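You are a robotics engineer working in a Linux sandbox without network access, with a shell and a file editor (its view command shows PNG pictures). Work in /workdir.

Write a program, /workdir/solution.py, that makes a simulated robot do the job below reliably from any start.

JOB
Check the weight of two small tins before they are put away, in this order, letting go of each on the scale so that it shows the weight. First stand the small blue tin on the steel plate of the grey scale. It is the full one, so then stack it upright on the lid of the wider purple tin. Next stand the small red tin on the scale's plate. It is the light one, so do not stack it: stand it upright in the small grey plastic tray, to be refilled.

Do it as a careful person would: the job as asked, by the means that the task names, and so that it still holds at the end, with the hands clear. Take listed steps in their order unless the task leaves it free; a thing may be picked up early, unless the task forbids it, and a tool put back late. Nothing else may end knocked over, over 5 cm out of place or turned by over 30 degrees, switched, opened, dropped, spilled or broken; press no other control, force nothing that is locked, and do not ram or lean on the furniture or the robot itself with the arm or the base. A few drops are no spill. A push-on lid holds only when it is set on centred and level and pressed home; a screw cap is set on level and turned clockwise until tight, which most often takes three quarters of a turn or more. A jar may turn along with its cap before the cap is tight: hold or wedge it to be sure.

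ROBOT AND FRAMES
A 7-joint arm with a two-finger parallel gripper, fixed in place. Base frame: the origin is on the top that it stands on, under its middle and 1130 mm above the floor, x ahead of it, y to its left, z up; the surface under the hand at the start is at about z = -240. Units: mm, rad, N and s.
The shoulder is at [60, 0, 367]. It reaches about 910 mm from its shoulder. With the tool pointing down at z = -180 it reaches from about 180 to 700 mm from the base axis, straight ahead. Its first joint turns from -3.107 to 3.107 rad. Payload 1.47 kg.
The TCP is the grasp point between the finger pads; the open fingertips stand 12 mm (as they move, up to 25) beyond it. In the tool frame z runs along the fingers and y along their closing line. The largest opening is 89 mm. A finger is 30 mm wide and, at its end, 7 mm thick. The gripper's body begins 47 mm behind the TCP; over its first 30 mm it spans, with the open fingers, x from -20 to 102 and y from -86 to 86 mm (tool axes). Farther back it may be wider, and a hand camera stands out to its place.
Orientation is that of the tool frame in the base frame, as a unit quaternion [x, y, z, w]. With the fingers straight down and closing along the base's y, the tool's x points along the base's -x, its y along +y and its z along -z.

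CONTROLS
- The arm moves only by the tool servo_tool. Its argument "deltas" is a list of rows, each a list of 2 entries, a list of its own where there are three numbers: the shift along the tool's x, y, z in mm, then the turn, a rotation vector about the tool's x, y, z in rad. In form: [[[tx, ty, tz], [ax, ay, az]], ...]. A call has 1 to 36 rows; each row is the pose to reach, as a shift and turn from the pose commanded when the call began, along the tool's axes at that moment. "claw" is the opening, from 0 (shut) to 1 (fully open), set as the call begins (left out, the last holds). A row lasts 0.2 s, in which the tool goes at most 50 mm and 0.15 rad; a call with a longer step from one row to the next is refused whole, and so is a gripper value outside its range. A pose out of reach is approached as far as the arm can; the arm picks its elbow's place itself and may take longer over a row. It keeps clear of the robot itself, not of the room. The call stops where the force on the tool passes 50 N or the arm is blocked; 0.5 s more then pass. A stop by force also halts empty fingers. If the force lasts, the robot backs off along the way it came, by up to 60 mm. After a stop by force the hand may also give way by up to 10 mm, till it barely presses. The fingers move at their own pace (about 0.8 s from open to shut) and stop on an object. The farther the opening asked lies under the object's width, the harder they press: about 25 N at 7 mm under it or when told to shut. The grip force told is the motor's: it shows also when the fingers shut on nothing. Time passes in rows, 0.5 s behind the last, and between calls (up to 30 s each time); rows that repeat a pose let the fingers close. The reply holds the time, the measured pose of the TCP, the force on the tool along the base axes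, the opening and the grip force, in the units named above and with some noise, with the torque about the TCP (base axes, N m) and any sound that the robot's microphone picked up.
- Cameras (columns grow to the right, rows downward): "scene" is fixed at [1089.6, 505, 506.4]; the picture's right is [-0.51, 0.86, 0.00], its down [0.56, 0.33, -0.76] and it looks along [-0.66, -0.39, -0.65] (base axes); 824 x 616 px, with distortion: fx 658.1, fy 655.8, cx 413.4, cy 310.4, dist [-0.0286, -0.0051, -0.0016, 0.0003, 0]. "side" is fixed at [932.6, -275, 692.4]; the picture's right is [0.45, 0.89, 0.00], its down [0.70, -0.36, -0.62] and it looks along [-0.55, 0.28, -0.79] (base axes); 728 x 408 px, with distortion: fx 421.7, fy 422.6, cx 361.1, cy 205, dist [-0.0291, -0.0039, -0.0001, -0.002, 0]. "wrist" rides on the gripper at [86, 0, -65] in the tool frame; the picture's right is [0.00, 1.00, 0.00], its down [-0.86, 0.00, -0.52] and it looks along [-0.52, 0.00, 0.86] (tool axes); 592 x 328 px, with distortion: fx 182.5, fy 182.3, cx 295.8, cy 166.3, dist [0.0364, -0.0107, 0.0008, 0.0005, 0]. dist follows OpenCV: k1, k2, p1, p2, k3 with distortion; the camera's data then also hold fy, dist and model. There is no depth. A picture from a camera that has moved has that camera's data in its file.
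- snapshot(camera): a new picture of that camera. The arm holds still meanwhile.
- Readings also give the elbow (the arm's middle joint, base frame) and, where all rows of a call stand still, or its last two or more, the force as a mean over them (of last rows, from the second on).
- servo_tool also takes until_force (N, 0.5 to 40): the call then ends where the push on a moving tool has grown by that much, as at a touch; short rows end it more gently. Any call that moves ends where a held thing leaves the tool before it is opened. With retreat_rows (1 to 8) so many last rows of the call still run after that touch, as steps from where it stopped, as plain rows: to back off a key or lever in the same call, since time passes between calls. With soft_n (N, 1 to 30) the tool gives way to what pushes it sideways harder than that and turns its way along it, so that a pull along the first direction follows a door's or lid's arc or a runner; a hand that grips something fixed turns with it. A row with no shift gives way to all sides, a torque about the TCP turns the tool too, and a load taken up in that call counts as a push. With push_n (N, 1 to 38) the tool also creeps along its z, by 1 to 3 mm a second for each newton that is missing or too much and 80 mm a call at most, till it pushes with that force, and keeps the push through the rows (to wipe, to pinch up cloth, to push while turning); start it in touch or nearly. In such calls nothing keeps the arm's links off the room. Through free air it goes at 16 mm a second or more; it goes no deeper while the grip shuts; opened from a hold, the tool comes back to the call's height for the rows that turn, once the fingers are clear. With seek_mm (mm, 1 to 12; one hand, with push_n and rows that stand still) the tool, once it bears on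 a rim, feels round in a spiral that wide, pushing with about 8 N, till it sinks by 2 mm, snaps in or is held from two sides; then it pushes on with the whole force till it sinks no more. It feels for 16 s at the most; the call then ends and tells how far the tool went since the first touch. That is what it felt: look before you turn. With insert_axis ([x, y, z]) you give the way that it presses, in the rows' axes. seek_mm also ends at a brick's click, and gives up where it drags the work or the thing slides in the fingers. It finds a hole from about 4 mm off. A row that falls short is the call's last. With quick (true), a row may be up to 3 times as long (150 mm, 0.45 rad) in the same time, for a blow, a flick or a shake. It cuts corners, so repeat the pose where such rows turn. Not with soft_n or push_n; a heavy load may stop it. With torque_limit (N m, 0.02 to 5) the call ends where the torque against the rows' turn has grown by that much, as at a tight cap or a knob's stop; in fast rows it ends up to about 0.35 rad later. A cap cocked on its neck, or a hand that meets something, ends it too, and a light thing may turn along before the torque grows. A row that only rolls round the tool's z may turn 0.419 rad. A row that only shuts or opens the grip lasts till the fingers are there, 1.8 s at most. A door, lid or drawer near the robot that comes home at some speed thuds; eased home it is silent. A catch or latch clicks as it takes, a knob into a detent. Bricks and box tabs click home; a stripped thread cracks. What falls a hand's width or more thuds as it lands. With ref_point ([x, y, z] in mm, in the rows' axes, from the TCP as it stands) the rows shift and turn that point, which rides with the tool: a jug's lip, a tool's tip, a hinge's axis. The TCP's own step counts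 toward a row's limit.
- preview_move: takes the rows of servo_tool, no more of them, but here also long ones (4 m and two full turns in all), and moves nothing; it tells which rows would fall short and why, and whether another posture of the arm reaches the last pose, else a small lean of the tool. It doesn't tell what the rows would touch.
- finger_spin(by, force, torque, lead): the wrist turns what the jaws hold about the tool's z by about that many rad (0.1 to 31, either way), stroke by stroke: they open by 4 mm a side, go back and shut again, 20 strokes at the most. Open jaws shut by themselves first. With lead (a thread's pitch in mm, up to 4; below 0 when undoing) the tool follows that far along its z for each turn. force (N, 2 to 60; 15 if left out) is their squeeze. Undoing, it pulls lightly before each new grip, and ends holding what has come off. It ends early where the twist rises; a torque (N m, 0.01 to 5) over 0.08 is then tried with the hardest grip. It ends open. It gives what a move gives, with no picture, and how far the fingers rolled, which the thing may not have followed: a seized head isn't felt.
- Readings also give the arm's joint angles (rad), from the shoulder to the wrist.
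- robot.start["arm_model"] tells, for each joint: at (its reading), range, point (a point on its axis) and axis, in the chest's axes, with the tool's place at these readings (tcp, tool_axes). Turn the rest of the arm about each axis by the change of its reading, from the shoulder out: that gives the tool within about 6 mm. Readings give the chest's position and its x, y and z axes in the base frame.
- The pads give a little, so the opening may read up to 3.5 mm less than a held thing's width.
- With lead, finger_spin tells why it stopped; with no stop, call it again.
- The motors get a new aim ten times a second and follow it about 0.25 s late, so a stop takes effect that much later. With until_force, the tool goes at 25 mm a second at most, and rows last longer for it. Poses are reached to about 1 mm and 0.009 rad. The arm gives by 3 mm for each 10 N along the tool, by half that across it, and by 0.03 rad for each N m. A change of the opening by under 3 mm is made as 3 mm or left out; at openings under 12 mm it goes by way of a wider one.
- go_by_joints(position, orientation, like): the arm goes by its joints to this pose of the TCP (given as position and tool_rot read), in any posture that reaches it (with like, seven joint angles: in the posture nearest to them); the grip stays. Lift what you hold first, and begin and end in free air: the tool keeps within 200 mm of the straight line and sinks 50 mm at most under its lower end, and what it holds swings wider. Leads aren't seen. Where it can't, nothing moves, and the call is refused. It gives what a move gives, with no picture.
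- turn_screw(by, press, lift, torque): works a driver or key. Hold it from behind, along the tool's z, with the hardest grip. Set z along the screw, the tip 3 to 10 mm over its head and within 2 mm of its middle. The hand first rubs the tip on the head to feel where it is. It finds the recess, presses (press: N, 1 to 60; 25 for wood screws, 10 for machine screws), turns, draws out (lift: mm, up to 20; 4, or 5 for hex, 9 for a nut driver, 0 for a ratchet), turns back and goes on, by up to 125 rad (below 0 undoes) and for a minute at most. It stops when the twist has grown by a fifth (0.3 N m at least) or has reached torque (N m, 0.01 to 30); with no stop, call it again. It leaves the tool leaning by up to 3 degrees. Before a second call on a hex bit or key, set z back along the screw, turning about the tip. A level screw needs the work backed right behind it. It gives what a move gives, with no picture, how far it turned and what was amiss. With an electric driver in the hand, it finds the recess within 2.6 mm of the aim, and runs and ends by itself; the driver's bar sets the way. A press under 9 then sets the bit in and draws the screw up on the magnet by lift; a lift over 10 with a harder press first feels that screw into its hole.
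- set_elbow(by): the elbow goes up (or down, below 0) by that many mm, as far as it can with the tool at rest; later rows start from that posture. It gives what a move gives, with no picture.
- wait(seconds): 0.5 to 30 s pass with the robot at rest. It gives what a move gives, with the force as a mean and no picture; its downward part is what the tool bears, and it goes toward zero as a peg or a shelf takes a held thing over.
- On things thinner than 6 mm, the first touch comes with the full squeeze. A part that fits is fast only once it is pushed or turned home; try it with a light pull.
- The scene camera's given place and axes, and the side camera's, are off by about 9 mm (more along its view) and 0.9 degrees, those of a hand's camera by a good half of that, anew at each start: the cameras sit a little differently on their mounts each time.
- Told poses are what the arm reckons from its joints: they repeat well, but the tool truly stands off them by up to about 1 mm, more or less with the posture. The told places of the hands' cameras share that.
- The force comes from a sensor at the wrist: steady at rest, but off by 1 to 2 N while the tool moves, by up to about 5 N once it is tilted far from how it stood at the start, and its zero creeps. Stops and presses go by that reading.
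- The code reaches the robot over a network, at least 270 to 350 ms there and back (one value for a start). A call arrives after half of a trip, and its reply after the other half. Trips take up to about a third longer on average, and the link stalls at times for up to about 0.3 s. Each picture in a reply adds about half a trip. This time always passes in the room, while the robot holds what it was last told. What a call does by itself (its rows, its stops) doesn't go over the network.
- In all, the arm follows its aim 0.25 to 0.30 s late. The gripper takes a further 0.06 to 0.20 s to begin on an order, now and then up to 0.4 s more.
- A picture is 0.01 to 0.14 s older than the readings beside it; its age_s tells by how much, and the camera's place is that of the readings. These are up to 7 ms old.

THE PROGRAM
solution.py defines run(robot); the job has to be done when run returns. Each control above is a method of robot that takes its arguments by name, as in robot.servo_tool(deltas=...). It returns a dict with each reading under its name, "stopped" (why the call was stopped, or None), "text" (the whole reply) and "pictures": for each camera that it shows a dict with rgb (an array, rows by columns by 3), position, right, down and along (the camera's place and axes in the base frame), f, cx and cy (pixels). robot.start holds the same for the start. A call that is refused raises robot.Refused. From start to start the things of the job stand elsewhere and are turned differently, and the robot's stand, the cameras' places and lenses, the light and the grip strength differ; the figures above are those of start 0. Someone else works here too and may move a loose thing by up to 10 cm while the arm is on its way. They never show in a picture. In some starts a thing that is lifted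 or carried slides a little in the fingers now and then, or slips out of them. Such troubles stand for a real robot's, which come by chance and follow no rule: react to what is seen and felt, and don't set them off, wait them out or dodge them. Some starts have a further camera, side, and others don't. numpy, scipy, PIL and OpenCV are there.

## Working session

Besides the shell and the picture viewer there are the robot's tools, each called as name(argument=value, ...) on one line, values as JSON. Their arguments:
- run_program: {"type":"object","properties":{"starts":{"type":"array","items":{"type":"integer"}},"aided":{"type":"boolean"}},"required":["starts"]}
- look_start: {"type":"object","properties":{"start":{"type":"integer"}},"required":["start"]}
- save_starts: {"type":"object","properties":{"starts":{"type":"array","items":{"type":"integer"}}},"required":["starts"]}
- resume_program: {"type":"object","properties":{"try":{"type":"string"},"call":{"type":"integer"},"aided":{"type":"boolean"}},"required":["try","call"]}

Start 0 reads:
time: 0.0
position: [350.8, 295.9, 120.2]
tool_rot: [0.0, 1.0, 0.0, 0.001]
contact_force: [0.0, 0.0, 0.0]
ft_torque: [0.0, 0.0, 0.0]
opening: 88.7
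grasp_force: 0.1
joint angles: [0.668, 0.232, 0.12, 2.454, -0.063, 0.456, -2.3]
elbow: [149.0, 78.0, 640.1]
chest position: [0.1, -0.2, 366.8]
chest axes: [[1.0, 0.0, 0.0], [0.0, 1.0, 0.0], [0.0, 0.0, 1.0]]
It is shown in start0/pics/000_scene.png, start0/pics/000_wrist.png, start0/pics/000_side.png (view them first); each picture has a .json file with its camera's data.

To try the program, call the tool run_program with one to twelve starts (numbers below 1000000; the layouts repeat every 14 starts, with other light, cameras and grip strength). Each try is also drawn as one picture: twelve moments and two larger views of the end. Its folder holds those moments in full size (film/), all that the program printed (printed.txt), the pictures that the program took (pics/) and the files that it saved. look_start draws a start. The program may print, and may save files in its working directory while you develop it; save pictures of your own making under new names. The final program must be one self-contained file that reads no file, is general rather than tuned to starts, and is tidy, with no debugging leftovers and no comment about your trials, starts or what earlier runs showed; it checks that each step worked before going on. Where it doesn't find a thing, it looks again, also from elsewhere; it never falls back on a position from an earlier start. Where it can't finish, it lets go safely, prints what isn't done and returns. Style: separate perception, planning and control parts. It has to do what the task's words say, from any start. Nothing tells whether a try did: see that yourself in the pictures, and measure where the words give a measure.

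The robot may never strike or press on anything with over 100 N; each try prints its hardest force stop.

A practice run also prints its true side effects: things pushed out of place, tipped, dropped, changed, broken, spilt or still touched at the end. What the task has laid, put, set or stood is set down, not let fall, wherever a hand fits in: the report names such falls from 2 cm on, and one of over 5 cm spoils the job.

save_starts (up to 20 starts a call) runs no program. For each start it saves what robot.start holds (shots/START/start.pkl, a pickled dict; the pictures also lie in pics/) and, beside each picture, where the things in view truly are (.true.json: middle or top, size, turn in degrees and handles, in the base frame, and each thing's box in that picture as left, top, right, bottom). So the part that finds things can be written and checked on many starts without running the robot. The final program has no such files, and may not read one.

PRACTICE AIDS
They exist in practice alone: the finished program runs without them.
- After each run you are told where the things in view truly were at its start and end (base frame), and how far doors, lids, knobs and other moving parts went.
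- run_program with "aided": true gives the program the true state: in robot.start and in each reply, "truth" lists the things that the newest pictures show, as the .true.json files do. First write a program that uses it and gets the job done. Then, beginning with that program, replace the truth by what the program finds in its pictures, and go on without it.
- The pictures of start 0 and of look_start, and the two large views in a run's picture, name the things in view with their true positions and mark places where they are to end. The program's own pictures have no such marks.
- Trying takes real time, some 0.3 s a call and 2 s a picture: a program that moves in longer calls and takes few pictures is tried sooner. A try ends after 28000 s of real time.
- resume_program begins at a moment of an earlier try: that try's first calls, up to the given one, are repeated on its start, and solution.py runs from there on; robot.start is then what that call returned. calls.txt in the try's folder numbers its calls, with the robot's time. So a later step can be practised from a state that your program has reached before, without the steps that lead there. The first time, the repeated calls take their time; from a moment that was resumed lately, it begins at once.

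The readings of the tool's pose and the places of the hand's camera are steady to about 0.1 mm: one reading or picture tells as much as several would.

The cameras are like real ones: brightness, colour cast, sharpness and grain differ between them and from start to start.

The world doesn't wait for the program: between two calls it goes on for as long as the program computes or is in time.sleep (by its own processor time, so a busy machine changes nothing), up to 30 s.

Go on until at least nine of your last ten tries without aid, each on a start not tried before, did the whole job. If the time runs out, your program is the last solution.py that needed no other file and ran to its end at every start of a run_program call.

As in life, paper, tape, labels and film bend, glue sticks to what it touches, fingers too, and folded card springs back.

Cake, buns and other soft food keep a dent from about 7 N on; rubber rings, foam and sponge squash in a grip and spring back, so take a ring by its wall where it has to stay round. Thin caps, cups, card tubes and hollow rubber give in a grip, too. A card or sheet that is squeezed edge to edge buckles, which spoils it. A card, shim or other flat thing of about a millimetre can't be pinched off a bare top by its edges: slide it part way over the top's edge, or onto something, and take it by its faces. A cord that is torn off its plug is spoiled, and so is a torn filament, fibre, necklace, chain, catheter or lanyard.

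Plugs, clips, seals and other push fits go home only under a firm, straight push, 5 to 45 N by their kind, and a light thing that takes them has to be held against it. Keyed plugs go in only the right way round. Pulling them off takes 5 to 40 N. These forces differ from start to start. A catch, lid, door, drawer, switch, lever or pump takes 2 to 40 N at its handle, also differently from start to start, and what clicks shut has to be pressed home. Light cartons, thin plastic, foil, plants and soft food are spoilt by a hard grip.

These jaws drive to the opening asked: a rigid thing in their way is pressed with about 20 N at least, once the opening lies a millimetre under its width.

```bash
cd /workdir; ls -laR . | head -50; cat start0/pics/*.json; nproc; free -g; python3 -c "import cv2, numpy, scipy; print(cv2.__version__, numpy.__version__, scipy.__version__)"; python3 --version; pip list 2>/dev/null
```

```text
.:
total 16
drwxr-xr-x  4 agent agent 4096 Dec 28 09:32 .
drwxr-xr-x 22 root  root  4096 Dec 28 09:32 ..
drwxr-xr-x  2 agent agent 4096 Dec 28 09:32 pics
drwxr-xr-x  3 agent agent 4096 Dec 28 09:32 start0

./pics:
total 8
drwxr-xr-x 2 agent agent 4096 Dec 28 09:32 .
drwxr-xr-x 4 agent agent 4096 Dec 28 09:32 ..

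./start0:
total 12
drwxr-xr-x 3 agent agent 4096 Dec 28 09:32 .
drwxr-xr-x 4 agent agent 4096 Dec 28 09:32 ..
drwxr-xr-x 2 agent agent 4096 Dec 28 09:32 pics

./start0/pics:
total 1412
drwxr-xr-x 2 agent agent   4096 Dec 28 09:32 .
drwxr-xr-x 3 agent agent   4096 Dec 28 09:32 ..
-rw-r--r-- 1 agent agent    273 Jan  1  1970 000_scene.json
-rw-r--r-- 1 agent agent 661373 Jan  1  1970 000_scene.png
-rw-r--r-- 1 agent agent    275 Jan  1  1970 000_side.json
-rw-r--r-- 1 agent agent 482343 Jan  1  1970 000_side.png
-rw-r--r-- 1 agent agent    269 Jan  1  1970 000_wrist.json
-rw-r--r-- 1 agent agent 278284 Jan  1  1970 000_wrist.png
{"position": [1089.6, 505.0, 506.4], "right": [-0.5094, 0.8606, 0.0], "down": [0.5575, 0.33, -0.7618], "along": [-0.6555, -0.388, -0.6478], "f": 658.1, "cx": 413.4, "cy": 310.4, "fy": 655.8, "dist": [-0.0286, -0.0051, -0.0016, 0.0003, 0], "model": "radial", "age_s": 0.079}{"position": [932.6, -275.0, 692.4], "right": [0.4523, 0.8919, 0.0], "down": [0.7012, -0.3557, -0.6179], "along": [-0.5511, 0.2795, -0.7863], "f": 421.7, "cx": 361.1, "cy": 205.0, "fy": 422.6, "dist": [-0.0291, -0.0039, -0.0001, -0.002, 0], "model": "radial", "age_s": 0.096}{"position": [264.1, 296.2, 184.1], "right": [0.0011, 1.0, -0.0], "down": [0.8545, -0.0009, 0.5195], "along": [0.5195, -0.0005, -0.8545], "f": 182.5, "cx": 295.8, "cy": 166.3, "fy": 182.3, "dist": [0.0364, -0.0107, 0.0008, 0.0005, 0], "model": "radial", "age_s": 0.033}2
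               total        used        free      shared  buff/cache   available
Mem:               3           0           3           0           0           3
Swap:              0           0           0
4.12.0 2.3.5 1.16.1
Python 3.13.15
```

View /workdir/start0/pics/000_scene.png

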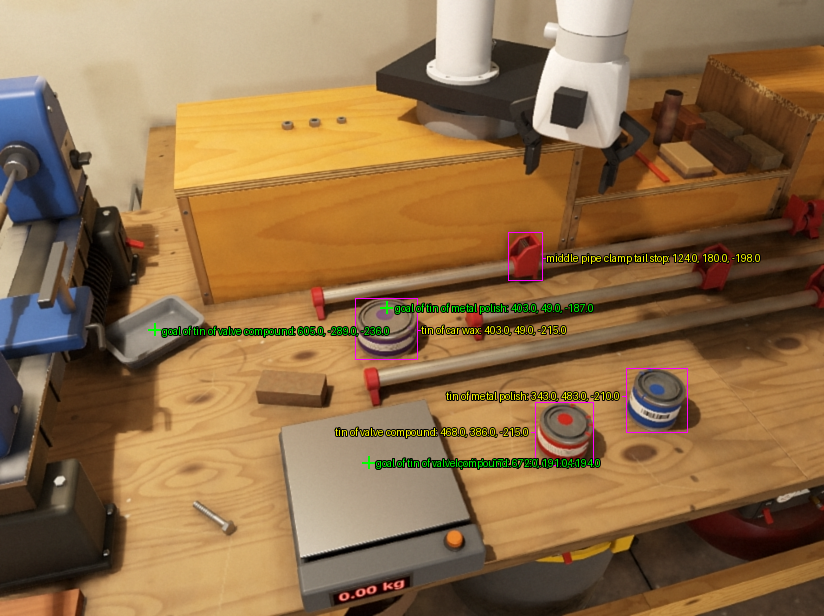

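View /workdir/start0/pics/000_wrist.png

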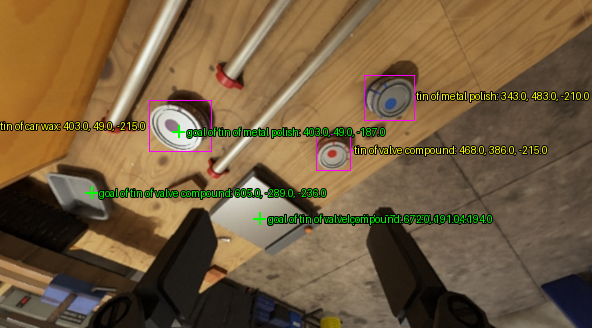

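View /workdir/start0/pics/000_side.png

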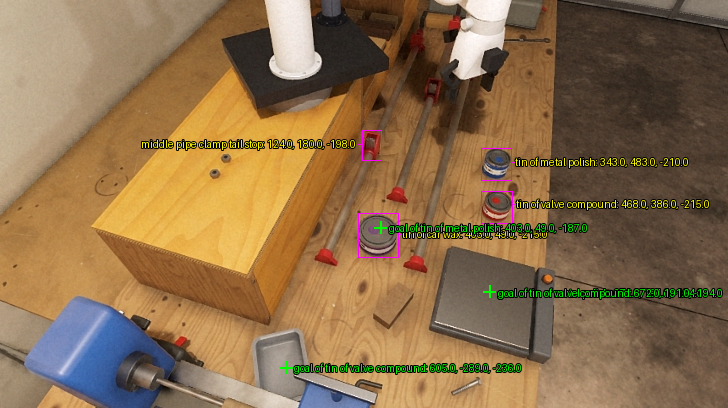

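save_starts(starts=[0,1,2,3,4,5,6,7,8,9,10,11,12,13,14,15,16,17,18,19])

```text
shots/0: start.pkl, pics/000_scene.true.json, pics/000_wrist.true.json, pics/000_side.true.json
shots/1: start.pkl, pics/000_scene.true.json, pics/000_wrist.true.json, pics/000_side.true.json
shots/2: start.pkl, pics/000_scene.true.json, pics/000_wrist.true.json, pics/000_side.true.json
shots/3: start.pkl, pics/000_scene.true.json, pics/000_wrist.true.json, pics/000_side.true.json
shots/4: start.pkl, pics/000_scene.true.json, pics/000_wrist.true.json, pics/000_side.true.json
shots/5: start.pkl, pics/000_scene.true.json, pics/000_wrist.true.json, pics/000_side.true.json
shots/6: start.pkl, pics/000_scene.true.json, pics/000_wrist.true.json, pics/000_side.true.json
shots/7: start.pkl, pics/000_scene.true.json, pics/000_wrist.true.json, pics/000_side.true.json
shots/8: start.pkl, pics/000_scene.true.json, pics/000_wrist.true.json, pics/000_side.true.json
shots/9: start.pkl, pics/000_scene.true.json, pics/000_wrist.true.json, pics/000_side.true.json
shots/10: start.pkl, pics/000_scene.true.json, pics/000_wrist.true.json, pics/000_side.true.json
shots/11: start.pkl, pics/000_scene.true.json, pics/000_wrist.true.json, pics/000_side.true.json
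shots/12: start.pkl, pics/000_scene.true.json, pics/000_wrist.true.json, pics/000_side.true.json
shots/13: start.pkl, pics/000_scene.true.json, pics/000_wrist.true.json, pics/000_side.true.json
shots/14: start.pkl, pics/000_scene.true.json, pics/000_wrist.true.json, pics/000_side.true.json
shots/15: start.pkl, pics/000_scene.true.json, pics/000_wrist.true.json, pics/000_side.true.json
shots/16: start.pkl, pics/000_scene.true.json, pics/000_wrist.true.json, pics/000_side.true.json
shots/17: start.pkl, pics/000_scene.true.json, pics/000_wrist.true.json, pics/000_side.true.json
shots/18: start.pkl, pics/000_scene.true.json, pics/000_wrist.true.json, pics/000_side.true.json
shots/19: start.pkl, pics/000_scene.true.json, pics/000_wrist.true.json, pics/000_side.true.json
```

```bash
cd /workdir; ls shots/0 shots/0/pics; cat shots/0/pics/*.true.json; python3 -c "
import pickle
d=pickle.load(open('shots/0/start.pkl','rb'))
for k,v in d.items():
    if k=='pictures':
        for c,p in v.items(): print(c,{a:(b if a!='rgb' else b.shape) for a,b in p.items()})
    else: print(k,repr(v))
"
```

```text
shots/0:
pics
start.pkl

shots/0/pics:
000_scene.json
000_scene.png
000_scene.true.json
000_side.json
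000_side.png
000_side.true.json
000_wrist.json
000_wrist.png
000_wrist.true.json
{"time_s": 0.0, "things": [{"name": "tin of metal polish", "centre": [343.0, 483.0, -210.0], "size": [74.0, 72.0, 60.0], "yaw": -20.0, "tilt": 0, "foot_top_z": [-240.0, -180.0], "box": [626, 368, 687, 432]}, {"name": "scale pan", "top": [672.0, 191.0, -194.0], "size": [200.0, 200.0], "yaw": 135.0}, {"name": "tin of car wax", "centre": [403.0, 49.0, -215.0], "size": [102.0, 99.0, 50.0], "yaw": -135.0, "tilt": 0, "foot_top_z": [-240.0, -190.0], "box": [355, 298, 417, 359]}, {"name": "tin of valve compound", "centre": [468.0, 386.0, -215.0], "size": [74.0, 72.0, 50.0], "yaw": -149.0, "tilt": 0, "foot_top_z": [-240.0, -190.0], "box": [535, 402, 593, 465]}, {"name": "screw tray", "top": [605.0, -289.0, -236.0], "size": [126.0, 86.0], "yaw": 167.0}, {"name": "middle pipe clamp tail stop", "centre": [124.0, 180.0, -198.0], "handles": [[125.0, 179.0, -170.0]], "moves": "slides", "axis": [-0.71, 0.71, 0.0], "now": 0.0, "shut_open": [0.0, 540.0], "box": [508, 232, 542, 280]}]}{"time_s": 0.0, "things": [{"name": "tin of metal polish", "centre": [343.0, 483.0, -210.0], "size": [74.0, 72.0, 60.0], "yaw": -20.0, "tilt": 0, "foot_top_z": [-240.0, -180.0], "box": [481, 148, 511, 180]}, {"name": "scale pan", "top": [672.0, 191.0, -194.0], "size": [200.0, 200.0], "yaw": 135.0}, {"name": "tin of car wax", "centre": [403.0, 49.0, -215.0], "size": [102.0, 99.0, 50.0], "yaw": -135.0, "tilt": 0, "foot_top_z": [-240.0, -190.0], "box": [358, 213, 398, 257]}, {"name": "tin of valve compound", "centre": [468.0, 386.0, -215.0], "size": [74.0, 72.0, 50.0], "yaw": -149.0, "tilt": 0, "foot_top_z": [-240.0, -190.0], "box": [481, 191, 512, 223]}, {"name": "screw tray", "top": [605.0, -289.0, -236.0], "size": [126.0, 86.0],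 "yaw": 167.0}, {"name": "middle pipe clamp tail stop", "centre": [124.0, 180.0, -198.0], "handles": [[125.0, 179.0, -170.0]], "moves": "slides", "axis": [-0.71, 0.71, 0.0], "now": 0.0, "shut_open": [0.0, 540.0], "box": [362, 130, 381, 160]}]}{"time_s": 0.0, "things": [{"name": "tin of metal polish", "centre": [343.0, 483.0, -210.0], "size": [74.0, 72.0, 60.0], "yaw": -20.0, "tilt": 0, "foot_top_z": [-240.0, -180.0], "box": [364, 75, 414, 120]}, {"name": "scale pan", "top": [672.0, 191.0, -194.0], "size": [200.0, 200.0], "yaw": 135.0}, {"name": "tin of car wax", "centre": [403.0, 49.0, -215.0], "size": [102.0, 99.0, 50.0], "yaw": -135.0, "tilt": 0, "foot_top_z": [-240.0, -190.0], "box": [149, 100, 211, 151]}, {"name": "tin of valve compound", "centre": [468.0, 386.0, -215.0], "size": [74.0, 72.0, 50.0], "yaw": -149.0, "tilt": 0, "foot_top_z": [-240.0, -190.0], "box": [316, 134, 350, 170]}, {"name": "screw tray", "top": [605.0, -289.0, -236.0], "size": [126.0, 86.0], "yaw": 167.0}, {"name": "middle pipe clamp tail stop", "centre": [124.0, 180.0, -198.0], "handles": [[125.0, 179.0, -170.0]], "moves": "slides", "axis": [-0.71, 0.71, 0.0], "now": 0.0, "shut_open": [0.0, 540.0]}]}stopped None
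text 'time: 0.0\nposition: [350.8, 295.9, 120.2]\ntool_rot: [0.0, 1.0, 0.0, 0.001]\ncontact_force: [0.0, 0.0, 0.0]\nft_torque: [0.0, 0.0, 0.0]\nopening: 88.7\ngrasp_force: 0.1\njoint angles: [0.668, 0.232, 0.12, 2.454, -0.063, 0.456, -2.3]\nelbow: [149.0, 78.0, 640.1]\nchest position: [0.1, -0.2, 366.8]\nchest axes: [[1.0, 0.0, 0.0], [0.0, 1.0, 0.0], [0.0, 0.0, 1.0]]'
time 0.0
position [350.8, 295.9, 120.2]
tool_rot [0.0, 1.0, 0.0, 0.001]
contact_force [0.0, 0.0, 0.0]
ft_torque [0.0, 0.0, 0.0]
opening 88.7
grasp_force 0.1
joint angles [0.668, 0.232, 0.12, 2.454, -0.063, 0.456, -2.3]
elbow [149.0, 78.0, 640.1]
chest position [0.1, -0.2, 366.8]
chest axes [[1.0, 0.0, 0.0], [0.0, 1.0, 0.0], [0.0, 0.0, 1.0]]
scene {'position': array([1089.6,  505. ,  506.4]), 'right': array([-0.5094,  0.8606,  0.    ]), 'down': array([ 0.5575,  0.33  , -0.7618]), 'along': array([-0.6555, -0.388 , -0.6478]), 'f': 658.1, 'cx': 413.4, 'cy': 310.4, 'fy': 655.8, 'dist': array([-0.0286, -0.0051, -0.0016,  0.0003,  0.    ]), 'model': 'radial', 'age_s': 0.079, 'rgb': (616, 824, 3)}
wrist {'position': array([264.1, 296.2, 184.1]), 'right': array([ 0.0011,  1.    , -0.    ]), 'down': array([ 0.8545, -0.0009,  0.5195]), 'along': array([ 5.195e-01, -5.000e-04, -8.545e-01]), 'f': 182.5, 'cx': 295.8, 'cy': 166.3, 'fy': 182.3, 'dist': array([ 0.0364, -0.0107,  0.0008,  0.0005,  0.    ]), 'model': 'radial', 'age_s': 0.033, 'rgb': (328, 592, 3)}
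side {'position': array([ 932.6, -275. ,  692.4]), 'right': array([0.4523, 0.8919, 0.    ]), 'down': array([ 0.7012, -0.3557, -0.6179]), 'along': array([-0.5511,  0.2795, -0.7863]), 'f': 421.7, 'cx': 361.1, 'cy': 205.0, 'fy': 422.6, 'dist': array([-0.0291, -0.0039, -0.0001, -0.002 ,  0.    ]), 'model': 'radial', 'age_s': 0.096, 'rgb': (408, 728, 3)}
arm_model {'at': [0.66759, 0.23283, 0.11973, 2.45376, -0.06353, 0.45623, -2.29982], 'range': [[-3.05433, 3.05433], [-2.02458, 2.05949], [-3.05433, 3.05433], [-0.05236, 3.15905], [-3.05433, 3.05433], [-1.65806, 3.10669], [-3.05433, 3.05433]], 'point': [[60.0, 0.0, 0.0], [60.0, 0.0, 0.0], [113.1, 41.9, 285.1], [149.0, 78.2, 273.1], [299.9, 239.3, 0.0], [299.9, 239.3, 0.0], [350.6, 296.0, -96.9]], 'axis': [[0.0, 0.0, 1.0], [-0.6191, 0.7853, 0.0], [0.1812, 0.1428, 0.973], [-0.706, 0.7077, 0.0276], [0.2947, 0.3289, -0.8972], [-0.7454, 0.6666, -0.0004], [0.001, 0.0005, -1.0]], 'slides': [False, False, False, False, False, False, False], 'tcp': [350.8, 296.1, -246.7], 'tool_axes': [[-1.0, 0.0006, -0.001], [0.0006, 1.0, 0.0005], [0.001, 0.0005, -1.0]]}
```

```bash
cd /workdir; cat > summ.py <<'E'
import pickle,json,glob,sys,numpy as np
for s in sorted(int(x.split('/')[1]) for x in glob.glob('shots/*')):
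    d=pickle.load(open(f'shots/{s}/start.pkl','rb'))
    print('==',s,d['position'],d['tool_rot'],d['joint angles'],list(d['pictures']),d['pictures']['scene']['position'],d['pictures']['scene']['rgb'].shape,d['pictures']['wrist']['rgb'].shape,d['pictures']['wrist']['f'])
    th={}
    for f in glob.glob(f'shots/{s}/pics/*.true.json'):
        for t in json.load(open(f))['things']: th[t['name']]=t
    for n,t in sorted(th.items()):
        p=t.get('centre',t.get('top'))
        print('   ',n,p,t.get('size'),t.get('yaw'),'r=%.0f'%np.hypot(*p[:2]))
E
python3 summ.py
python3 -c "
from PIL import Image
for k in range(0,20,4):
    im=Image.new('RGB',(824*2,616*2))
    for i in range(4):
        im.paste(Image.open(f'shots/{k+i}/pics/000_scene.png'),((i%2)*824,(i//2)*616))
    im.save(f'pics/m{k}.png')
"
```

```text
== 0 [350.8, 295.9, 120.2] [0.0, 1.0, 0.0, 0.001] [0.668, 0.232, 0.12, 2.454, -0.063, 0.456, -2.3] ['scene', 'wrist', 'side'] [1089.6  505.   506.4] (616, 824, 3) (328, 592, 3) 182.5
    middle pipe clamp tail stop [124.0, 180.0, -198.0] None None r=219
    scale pan [672.0, 191.0, -194.0] [200.0, 200.0] 135.0 r=699
    screw tray [605.0, -289.0, -236.0] [126.0, 86.0] 167.0 r=670
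    tin of car wax [403.0, 49.0, -215.0] [102.0, 99.0, 50.0] -135.0 r=406
    tin of metal polish [343.0, 483.0, -210.0] [74.0, 72.0, 60.0] -20.0 r=592
    tin of valve compound [468.0, 386.0, -215.0] [74.0, 72.0, 50.0] -149.0 r=607
== 1 [368.8, -198.1, 119.6] [0.0, 1.0, 0.001, 0.0] [-0.082, 0.133, -0.464, 2.623, 0.152, 0.405, 2.459] ['scene', 'wrist', 'side'] [-106.1  620.9  432.9] (616, 824, 3) (328, 592, 3) 182.5
    hex nut [156.0, -198.0, 4.0] [18.0, 16.0, 8.0] -135.0 r=252
    lathe mandrel [713.0, -376.0, 50.0] None None r=806
    lathe speed dial [515.0, -479.0, 10.0] None None r=703
    lathe switch [475.0, -461.0, -178.0] None None r=662
    scale pan [672.0, 191.0, -194.0] [200.0, 200.0] 135.0 r=699
    screw tray [600.0, -250.0, -225.0] [140.0, 100.0, 30.0] 76.0 r=650
    tin of car wax [429.0, 31.0, -215.0] [102.0, 99.0, 50.0] 116.0 r=430
    tin of metal polish [439.0, 467.0, -210.0] [74.0, 72.0, 60.0] -146.0 r=641
    tin of valve compound [486.0, 350.0, -215.0] [74.0, 72.0, 50.0] -154.0 r=599
== 2 [335.9, 412.6, 119.9] [0.0, 1.0, 0.0, 0.0] [0.883, 0.428, 0.096, 2.14, -0.072, 0.576, -2.108] ['scene', 'wrist', 'side'] [837.5 557.6 591.7] (616, 824, 3) (328, 592, 3) 182.5
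    long pipe clamp [117.0, 499.0, -201.0] [1160.0, 60.0, 77.0] -45.0 r=513
    middle pipe clamp tail stop [124.0, 180.0, -198.0] None None r=219
    scale pan [672.0, 191.0, -194.0] [200.0, 200.0] 135.0 r=699
    screw tray [558.0, -262.0, -236.0] [126.0, 86.0] -71.0 r=616
    tin of car wax [375.0, 82.0, -215.0] [102.0, 99.0, 50.0] 41.0 r=384
    tin of metal polish [528.0, 320.0, -210.0] [74.0, 72.0, 60.0] -117.0 r=617
    tin of valve compound [398.0, 398.0, -215.0] [74.0, 72.0, 50.0] 138.0 r=563
== 3 [307.8, 394.0, 120.1] [0.0, 1.0, 0.0, 0.0] [0.911, 0.354, 0.094, 2.262, -0.065, 0.527, -2.086] ['scene', 'wrist', 'side'] [750.3 741.4 522.4] (616, 824, 3) (328, 592, 3) 182.5
    middle pipe clamp tail stop [124.0, 251.0, -198.0] None None r=280
    scale pan [672.0, 262.0, -194.0] [200.0, 200.0] 135.0 r=721
    screw tray [571.0, -218.0, -236.0] [126.0, 86.0] -20.0 r=611
    tin of car wax [403.0, 120.0, -215.0] [102.0, 99.0, 50.0] -135.0 r=420
    tin of metal polish [462.0, 449.0, -210.0] [74.0, 72.0, 60.0] 7.0 r=644
    tin of valve compound [602.0, 468.0, -215.0] [74.0, 72.0, 50.0] 63.0 r=763
== 4 [342.4, 227.3, 119.9] [-0.001, 1.0, 0.0, 0.0] [0.321, 0.112, 0.339, 2.639, -0.096, 0.398, -2.396] ['scene', 'wrist', 'side'] [1161.1  104.3  466.8] (616, 824, 3) (328, 592, 3) 182.5
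    hex nut [191.0, -163.0, 5.0] [22.0, 19.0, 10.0] -135.0 r=251
    middle pipe clamp tail stop [124.0, 251.0, -198.0] None None r=280
    scale pan [672.0, 262.0, -194.0] [200.0, 200.0] 135.0 r=721
    screw tray [690.0, -41.0, -236.0] [126.0, 86.0] 71.0 r=691
    tin of car wax [403.0, 120.0, -215.0] [102.0, 99.0, 50.0] -135.0 r=420
    tin of metal polish [414.0, 501.0, -210.0] [74.0, 72.0, 60.0] -89.0 r=650
    tin of valve compound [585.0, 460.0, -215.0] [74.0, 72.0, 50.0] 50.0 r=744
== 5 [606.1, 209.0, 120.5] [-0.001, 1.0, 0.001, 0.0] [-0.279, 0.85, 0.784, 1.703, -0.735, 0.906, -2.334] ['scene', 'wrist', 'side'] [ 653.7 -374.8  662.3] (616, 824, 3) (328, 592, 3) 182.5
    bench scale [686.0, 205.0, -216.0] [220.0, 260.0, 48.0] 135.0 r=716
    hex bolt [813.0, 39.0, -232.0] [67.0, 18.0, 16.0] -95.0 r=814
    sanding blank [587.0, -7.0, -225.0] [100.0, 45.0, 30.0] -65.0 r=587
    scale pan [672.0, 191.0, -194.0] [200.0, 200.0] 135.0 r=699
    scale plate [672.0, 191.0, -197.0] None None r=699
    screw tray [595.0, -214.0, -236.0] [126.0, 86.0] -130.0 r=632
    tare button [711.0, 336.0, -184.0] None None r=786
    tin of car wax [403.0, 50.0, -215.0] [102.0, 99.0, 50.0] -135.0 r=406
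    tin of metal polish [481.0, 279.0, -210.0] [74.0, 72.0, 60.0] 105.0 r=556
    tin of valve compound [435.0, 438.0, -215.0] [74.0, 72.0, 50.0] 64.0 r=617
== 6 [627.8, 129.7, 120.5] [0.0, 1.0, 0.0, 0.0] [-0.424, 0.843, 0.784, 1.714, -0.737, 0.902, -2.47] ['scene', 'wrist', 'side'] [223.2 877.1 828.2] (616, 824, 3) (328, 592, 3) 182.5
    bench scale [686.0, 205.0, -216.0] [220.0, 260.0, 48.0] 135.0 r=716
    hex bolt [813.0, 39.0, -232.0] [67.0, 18.0, 16.0] -95.0 r=814
    sanding blank [587.0, -7.0, -225.0] [100.0, 45.0, 30.0] -65.0 r=587
    scale pan [672.0, 191.0, -194.0] [200.0, 200.0] 135.0 r=699
    scale plate [672.0, 191.0, -197.0] None None r=699
    screw tray [663.0, -215.0, -236.0] [126.0, 86.0] -30.0 r=697
    tailstock crank [985.0, -104.0, 61.0] None None r=990
    tare button [711.0, 336.0, -184.0] None None r=786
    tin of car wax [374.0, 96.0, -215.0] [102.0, 99.0, 50.0] 146.0 r=386
    tin of metal polish [448.0, 339.0, -210.0] [74.0, 72.0, 60.0] 151.0 r=562
    tin of valve compound [544.0, 436.0, -215.0] [74.0, 72.0, 50.0] 145.0 r=697
== 7 [456.0, -81.0, 120.0] [-0.001, 1.0, 0.0, 0.0] [0.831, 0.391, -0.967, 2.457, 0.646, 0.55, 2.47] ['scene', 'wrist', 'side'] [1111.1  430.4  556.8] (616, 824, 3) (328, 592, 3) 182.5
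    hex nut [156.0, -198.0, 4.0] [18.0, 16.0, 8.0] -135.0 r=252
    lathe mandrel [713.0, -376.0, 50.0] None None r=806
    lathe speed dial [515.0, -479.0, 10.0] None None r=703
    sanding blank [587.0, -7.0, -225.0] [100.0, 45.0, 30.0] -65.0 r=587
    scale pan [672.0, 191.0, -194.0] [200.0, 200.0] 135.0 r=699
    screw tray [602.0, -300.0, -225.0] [140.0, 100.0, 30.0] -155.0 r=673
    tin of car wax [414.0, 32.0, -215.0] [102.0, 99.0, 50.0] -130.0 r=415
    tin of metal polish [368.0, 462.0, -210.0] [74.0, 72.0, 60.0] 70.0 r=591
    tin of valve compound [573.0, 425.0, -215.0] [74.0, 72.0, 50.0] -88.0 r=713
== 8 [640.6, -18.3, 119.8] [-0.001, 1.0, 0.0, 0.0] [-0.773, 0.927, 0.922, 1.707, -0.878, 0.976, -2.655] ['scene', 'wrist', 'side'] [399.6 813.4 524.9] (616, 824, 3) (328, 592, 3) 182.5
    bench scale [686.0, 205.0, -216.0] [220.0, 260.0, 48.0] 135.0 r=716
    hex bolt [813.0, 39.0, -232.0] [67.0, 18.0, 16.0] -95.0 r=814
    lathe mandrel [713.0, -376.0, 50.0] None None r=806
    sanding blank [587.0, -7.0, -225.0] [100.0, 45.0, 30.0] -65.0 r=587
    scale pan [672.0, 191.0, -194.0] [200.0, 200.0] 135.0 r=699
    scale plate [672.0, 191.0, -197.0] None None r=699
    screw tray [745.0, -58.0, -225.0] [140.0, 100.0, 30.0] -46.0 r=747
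    tailstock crank [985.0, -104.0, 61.0] None None r=990
    tin of car wax [441.0, 24.0, -215.0] [102.0, 99.0, 50.0] -42.0 r=442
    tin of metal polish [515.0, 462.0, -210.0] [74.0, 72.0, 60.0] 52.0 r=692
    tin of valve compound [430.0, 518.0, -215.0] [74.0, 72.0, 50.0] 132.0 r=673
== 9 [452.3, -99.1, 119.9] [0.0, 1.0, 0.0, 0.0] [0.81, 0.408, -0.991, 2.452, 0.675, 0.562, 2.403] ['scene', 'wrist', 'side'] [808.5 710.9 468.3] (616, 824, 3) (328, 592, 3) 182.5
    hex nut [156.0, -198.0, 4.0] [18.0, 16.0, 8.0] -135.0 r=252
    lathe mandrel [713.0, -376.0, 50.0] None None r=806
    lathe speed dial [515.0, -479.0, 10.0] None None r=703
    sanding blank [587.0, -7.0, -225.0] [100.0, 45.0, 30.0] -65.0 r=587
    scale pan [672.0, 191.0, -194.0] [200.0, 200.0] 135.0 r=699
    screw tray [672.0, -196.0, -225.0] [140.0, 100.0, 30.0] 111.0 r=700
    tin of car wax [403.0, 50.0, -215.0] [102.0, 99.0, 50.0] -135.0 r=406
    tin of metal polish [477.0, 341.0, -210.0] [74.0, 72.0, 60.0] -58.0 r=586
    tin of valve compound [599.0, 415.0, -215.0] [74.0, 72.0, 50.0] -152.0 r=729
== 10 [448.8, -113.0, 120.0] [0.0, 1.0, 0.0, 0.0] [0.789, 0.422, -1.007, 2.449, 0.695, 0.571, 2.354] ['scene', 'wrist', 'side'] [ 820.4 -365.8  608.3] (616, 824, 3) (328, 592, 3) 182.5
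    hex nut [156.0, -198.0, 4.0] [18.0, 16.0, 8.0] -135.0 r=252
    lathe mandrel [713.0, -376.0, 50.0] None None r=806
    lathe speed dial [515.0, -479.0, 10.0] None None r=703
    sanding blank [587.0, -7.0, -225.0] [100.0, 45.0, 30.0] -65.0 r=587
    scale pan [672.0, 191.0, -194.0] [200.0, 200.0] 135.0 r=699
    screw tray [529.0, -177.0, -225.0] [140.0, 100.0, 30.0] -60.0 r=558
    tin of car wax [416.0, 40.0, -215.0] [102.0, 99.0, 50.0] 42.0 r=418
    tin of metal polish [463.0, 511.0, -210.0] [74.0, 72.0, 60.0] -116.0 r=690
    tin of valve compound [358.0, 420.0, -215.0] [74.0, 72.0, 50.0] 129.0 r=552
== 11 [267.6, 333.9, 119.6] [0.0, 1.0, -0.001, -0.001] [0.906, 0.183, 0.103, 2.531, -0.044, 0.431, -2.094] ['scene', 'wrist', 'side'] [ 842.9 -271.3  501.2] (616, 824, 3) (328, 592, 3) 182.5
    long pipe clamp [117.0, 499.0, -201.0] [1160.0, 60.0, 77.0] -45.0 r=513
    middle pipe clamp [32.0, 272.0, -201.0] [1060.0, 60.0, 77.0] -45.0 r=274
    middle pipe clamp tail stop [124.0, 180.0, -198.0] None None r=219
    scale pan [672.0, 191.0, -194.0] [200.0, 200.0] 135.0 r=699
    screw tray [470.0, -133.0, -236.0] [126.0, 86.0] 43.0 r=488
    tin of car wax [403.0, 50.0, -215.0] [102.0, 99.0, 50.0] -135.0 r=406
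    tin of metal polish [372.0, 440.0, -210.0] [74.0, 72.0, 60.0] 178.0 r=576
    tin of valve compound [545.0, 339.0, -215.0] [74.0, 72.0, 50.0] 173.0 r=642
== 12 [604.5, -213.1, 120.4] [-0.001, 1.0, 0.001, 0.0] [0.454, 1.065, -1.087, 1.67, 1.052, 1.101, 2.176] ['scene', 'wrist', 'side'] [1011.   501.5  516.8] (616, 824, 3) (328, 592, 3) 182.5
    hex nut [191.0, -233.0, 5.0] [22.0, 19.0, 10.0] -135.0 r=301
    lathe mandrel [713.0, -376.0, 50.0] None None r=806
    lathe speed dial [515.0, -479.0, 10.0] None None r=703
    lathe switch [475.0, -461.0, -178.0] None None r=662
    sanding blank [587.0, -7.0, -225.0] [100.0, 45.0, 30.0] -65.0 r=587
    scale pan [672.0, 191.0, -194.0] [200.0, 200.0] 135.0 r=699
    screw tray [637.0, -197.0, -225.0] [140.0, 100.0, 30.0] -75.0 r=667
    tailstock crank [985.0, -104.0, 61.0] None None r=990
    tin of car wax [403.0, 49.0, -215.0] [102.0, 99.0, 50.0] -135.0 r=406
    tin of metal polish [508.0, 297.0, -210.0] [74.0, 72.0, 60.0] -56.0 r=588
    tin of valve compound [486.0, 443.0, -215.0] [74.0, 72.0, 50.0] 124.0 r=658
== 13 [381.2, 258.5, 120.3] [0.0, 1.0, 0.0, 0.001] [0.419, 0.232, 0.244, 2.463, -0.129, 0.456, -2.368] ['scene', 'wrist', 'side'] [779.7 654.8 557.9] (616, 824, 3) (328, 592, 3) 182.5
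    middle pipe clamp tail stop [124.0, 180.0, -198.0] None None r=219
    scale pan [672.0, 191.0, -194.0] [200.0, 200.0] 135.0 r=699
    scale plate [672.0, 191.0, -197.0] None None r=699
    screw tray [634.0, -206.0, -236.0] [126.0, 86.0] -5.0 r=667
    tin of car wax [403.0, 49.0, -215.0] [102.0, 99.0, 50.0] -135.0 r=406
    tin of metal polish [481.0, 313.0, -210.0] [74.0, 72.0, 60.0] 76.0 r=574
    tin of valve compound [551.0, 429.0, -215.0] [74.0, 72.0, 50.0] 14.0 r=698
== 14 [439.3, 102.2, 120.2] [0.0, 1.0, 0.001, 0.001] [-0.846, 0.382, 1.033, 2.496, -0.668, 0.541, -2.393] ['scene', 'wrist', 'side'] [ 194.9 -518.8  673.5] (616, 824, 3) (328, 592, 3) 182.5
    bench scale [686.0, 205.0, -216.0] [220.0, 260.0, 48.0] 135.0 r=716
    hex nut [226.0, -269.0, 5.0] [22.0, 19.0, 10.0] -135.0 r=351
    sanding blank [587.0, -7.0, -225.0] [100.0, 45.0, 30.0] -65.0 r=587
    scale pan [672.0, 191.0, -194.0] [200.0, 200.0] 135.0 r=699
    scale plate [672.0, 191.0, -197.0] None None r=699
    screw tray [605.0, -289.0, -236.0] [126.0, 86.0] 167.0 r=670
    tin of car wax [403.0, 50.0, -215.0] [102.0, 99.0, 50.0] -135.0 r=406
    tin of metal polish [343.0, 483.0, -210.0] [74.0, 72.0, 60.0] -20.0 r=592
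    tin of valve compound [468.0, 386.0, -215.0] [74.0, 72.0, 50.0] -149.0 r=607
== 15 [247.0, 356.6, 120.2] [0.0, 1.0, 0.0, 0.0] [0.991, 0.204, 0.091, 2.498, -0.042, 0.442, -2.023] ['scene', 'wrist', 'side'] [1113.   287.1  542.9] (616, 824, 3) (328, 592, 3) 182.5
    long pipe clamp [117.0, 499.0, -201.0] [1160.0, 60.0, 77.0] -45.0 r=513
    middle pipe clamp [32.0, 272.0, -201.0] [1060.0, 60.0, 77.0] -45.0 r=274
    middle pipe clamp tail stop [124.0, 180.0, -198.0] None None r=219
    scale pan [672.0, 191.0, -194.0] [200.0, 200.0] 135.0 r=699
    screw tray [600.0, -250.0, -236.0] [126.0, 86.0] 76.0 r=650
    short pipe clamp tail stop [-18.0, 492.0, -198.0] None None r=492
    tin of car wax [429.0, 31.0, -215.0] [102.0, 99.0, 50.0] 116.0 r=430
    tin of metal polish [439.0, 467.0, -210.0] [74.0, 72.0, 60.0] -146.0 r=641
    tin of valve compound [486.0, 350.0, -215.0] [74.0, 72.0, 50.0] -154.0 r=599
== 16 [640.4, -20.7, 120.3] [-0.001, 1.0, 0.0, 0.0] [-0.782, 0.929, 0.925, 1.707, -0.88, 0.977, -2.658] ['scene', 'wrist', 'side'] [1018.5  330.2  589.6] (616, 824, 3) (328, 592, 3) 182.5
    bench scale [686.0, 205.0, -216.0] [220.0, 260.0, 48.0] 135.0 r=716
    hex bolt [813.0, 39.0, -232.0] [67.0, 18.0, 16.0] -95.0 r=814
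    lathe mandrel [713.0, -376.0, 50.0] None None r=806
    sanding blank [587.0, -7.0, -225.0] [100.0, 45.0, 30.0] -65.0 r=587
    scale pan [672.0, 191.0, -194.0] [200.0, 200.0] 135.0 r=699
    scale plate [672.0, 191.0, -197.0] None None r=699
    screw tray [558.0, -262.0, -225.0] [140.0, 100.0, 30.0] -71.0 r=616
    tailstock crank [985.0, -104.0, 61.0] None None r=990
    tin of car wax [375.0, 82.0, -215.0] [102.0, 99.0, 50.0] 41.0 r=384
    tin of metal polish [528.0, 320.0, -210.0] [74.0, 72.0, 60.0] -117.0 r=617
    tin of valve compound [398.0, 398.0, -215.0] [74.0, 72.0, 50.0] 138.0 r=563
== 17 [590.9, -248.8, 120.2] [-0.001, 1.0, 0.0, 0.0] [0.269, 0.913, -0.881, 1.684, 0.84, 0.963, 2.206] ['scene', 'wrist', 'side'] [1043.4  500.   530.4] (616, 824, 3) (328, 592, 3) 182.5
    hex nut [191.0, -163.0, 5.0] [22.0, 19.0, 10.0] -135.0 r=251
    lathe mandrel [713.0, -305.0, 50.0] None None r=775
    lathe speed dial [515.0, -408.0, 10.0] None None r=657
    lathe switch [475.0, -390.0, -178.0] None None r=615
    scale pan [672.0, 262.0, -194.0] [200.0, 200.0] 135.0 r=721
    screw tray [571.0, -218.0, -225.0] [140.0, 100.0, 30.0] -20.0 r=611
    tin of car wax [403.0, 120.0, -215.0] [102.0, 99.0, 50.0] -135.0 r=420
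    tin of metal polish [462.0, 449.0, -210.0] [74.0, 72.0, 60.0] 7.0 r=644
    tin of valve compound [602.0, 468.0, -215.0] [74.0, 72.0, 50.0] 63.0 r=763
== 18 [405.5, 315.1, 120.0] [0.0, 1.0, 0.0, 0.0] [0.585, 0.361, 0.148, 2.253, -0.103, 0.532, -2.328] ['scene', 'wrist', 'side'] [726.8 600.4 648.6] (616, 824, 3) (328, 592, 3) 182.5
    bench scale [686.0, 276.0, -216.0] [220.0, 260.0, 48.0] 135.0 r=739
    middle pipe clamp tail stop [124.0, 251.0, -198.0] None None r=280
    scale pan [672.0, 262.0, -194.0] [200.0, 200.0] 135.0 r=721
    scale plate [672.0, 262.0, -197.0] None None r=721
    screw tray [690.0, -41.0, -236.0] [126.0, 86.0] 71.0 r=691
    tare button [711.0, 407.0, -184.0] None None r=819
    tin of car wax [403.0, 120.0, -215.0] [102.0, 99.0, 50.0] -135.0 r=420
    tin of metal polish [414.0, 501.0, -210.0] [74.0, 72.0, 60.0] -89.0 r=650
    tin of valve compound [585.0, 460.0, -215.0] [74.0, 72.0, 50.0] 50.0 r=744
== 19 [346.2, 383.8, 119.6] [0.001, 1.0, 0.0, 0.0] [0.819, 0.387, 0.108, 2.21, -0.079, 0.548, -2.154] ['scene', 'wrist', 'side'] [ 841.4 -293.9  632.7] (616, 824, 3) (328, 592, 3) 182.5
    middle pipe clamp tail stop [124.0, 180.0, -198.0] None None r=219
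    scale pan [672.0, 191.0, -194.0] [200.0, 200.0] 135.0 r=699
    screw tray [595.0, -214.0, -236.0] [126.0, 86.0] -130.0 r=632
    tin of car wax [403.0, 50.0, -215.0] [102.0, 99.0, 50.0] -135.0 r=406
    tin of metal polish [481.0, 279.0, -210.0] [74.0, 72.0, 60.0] 105.0 r=556
    tin of valve compound [435.0, 438.0, -215.0] [74.0, 72.0, 50.0] 64.0 r=617
```

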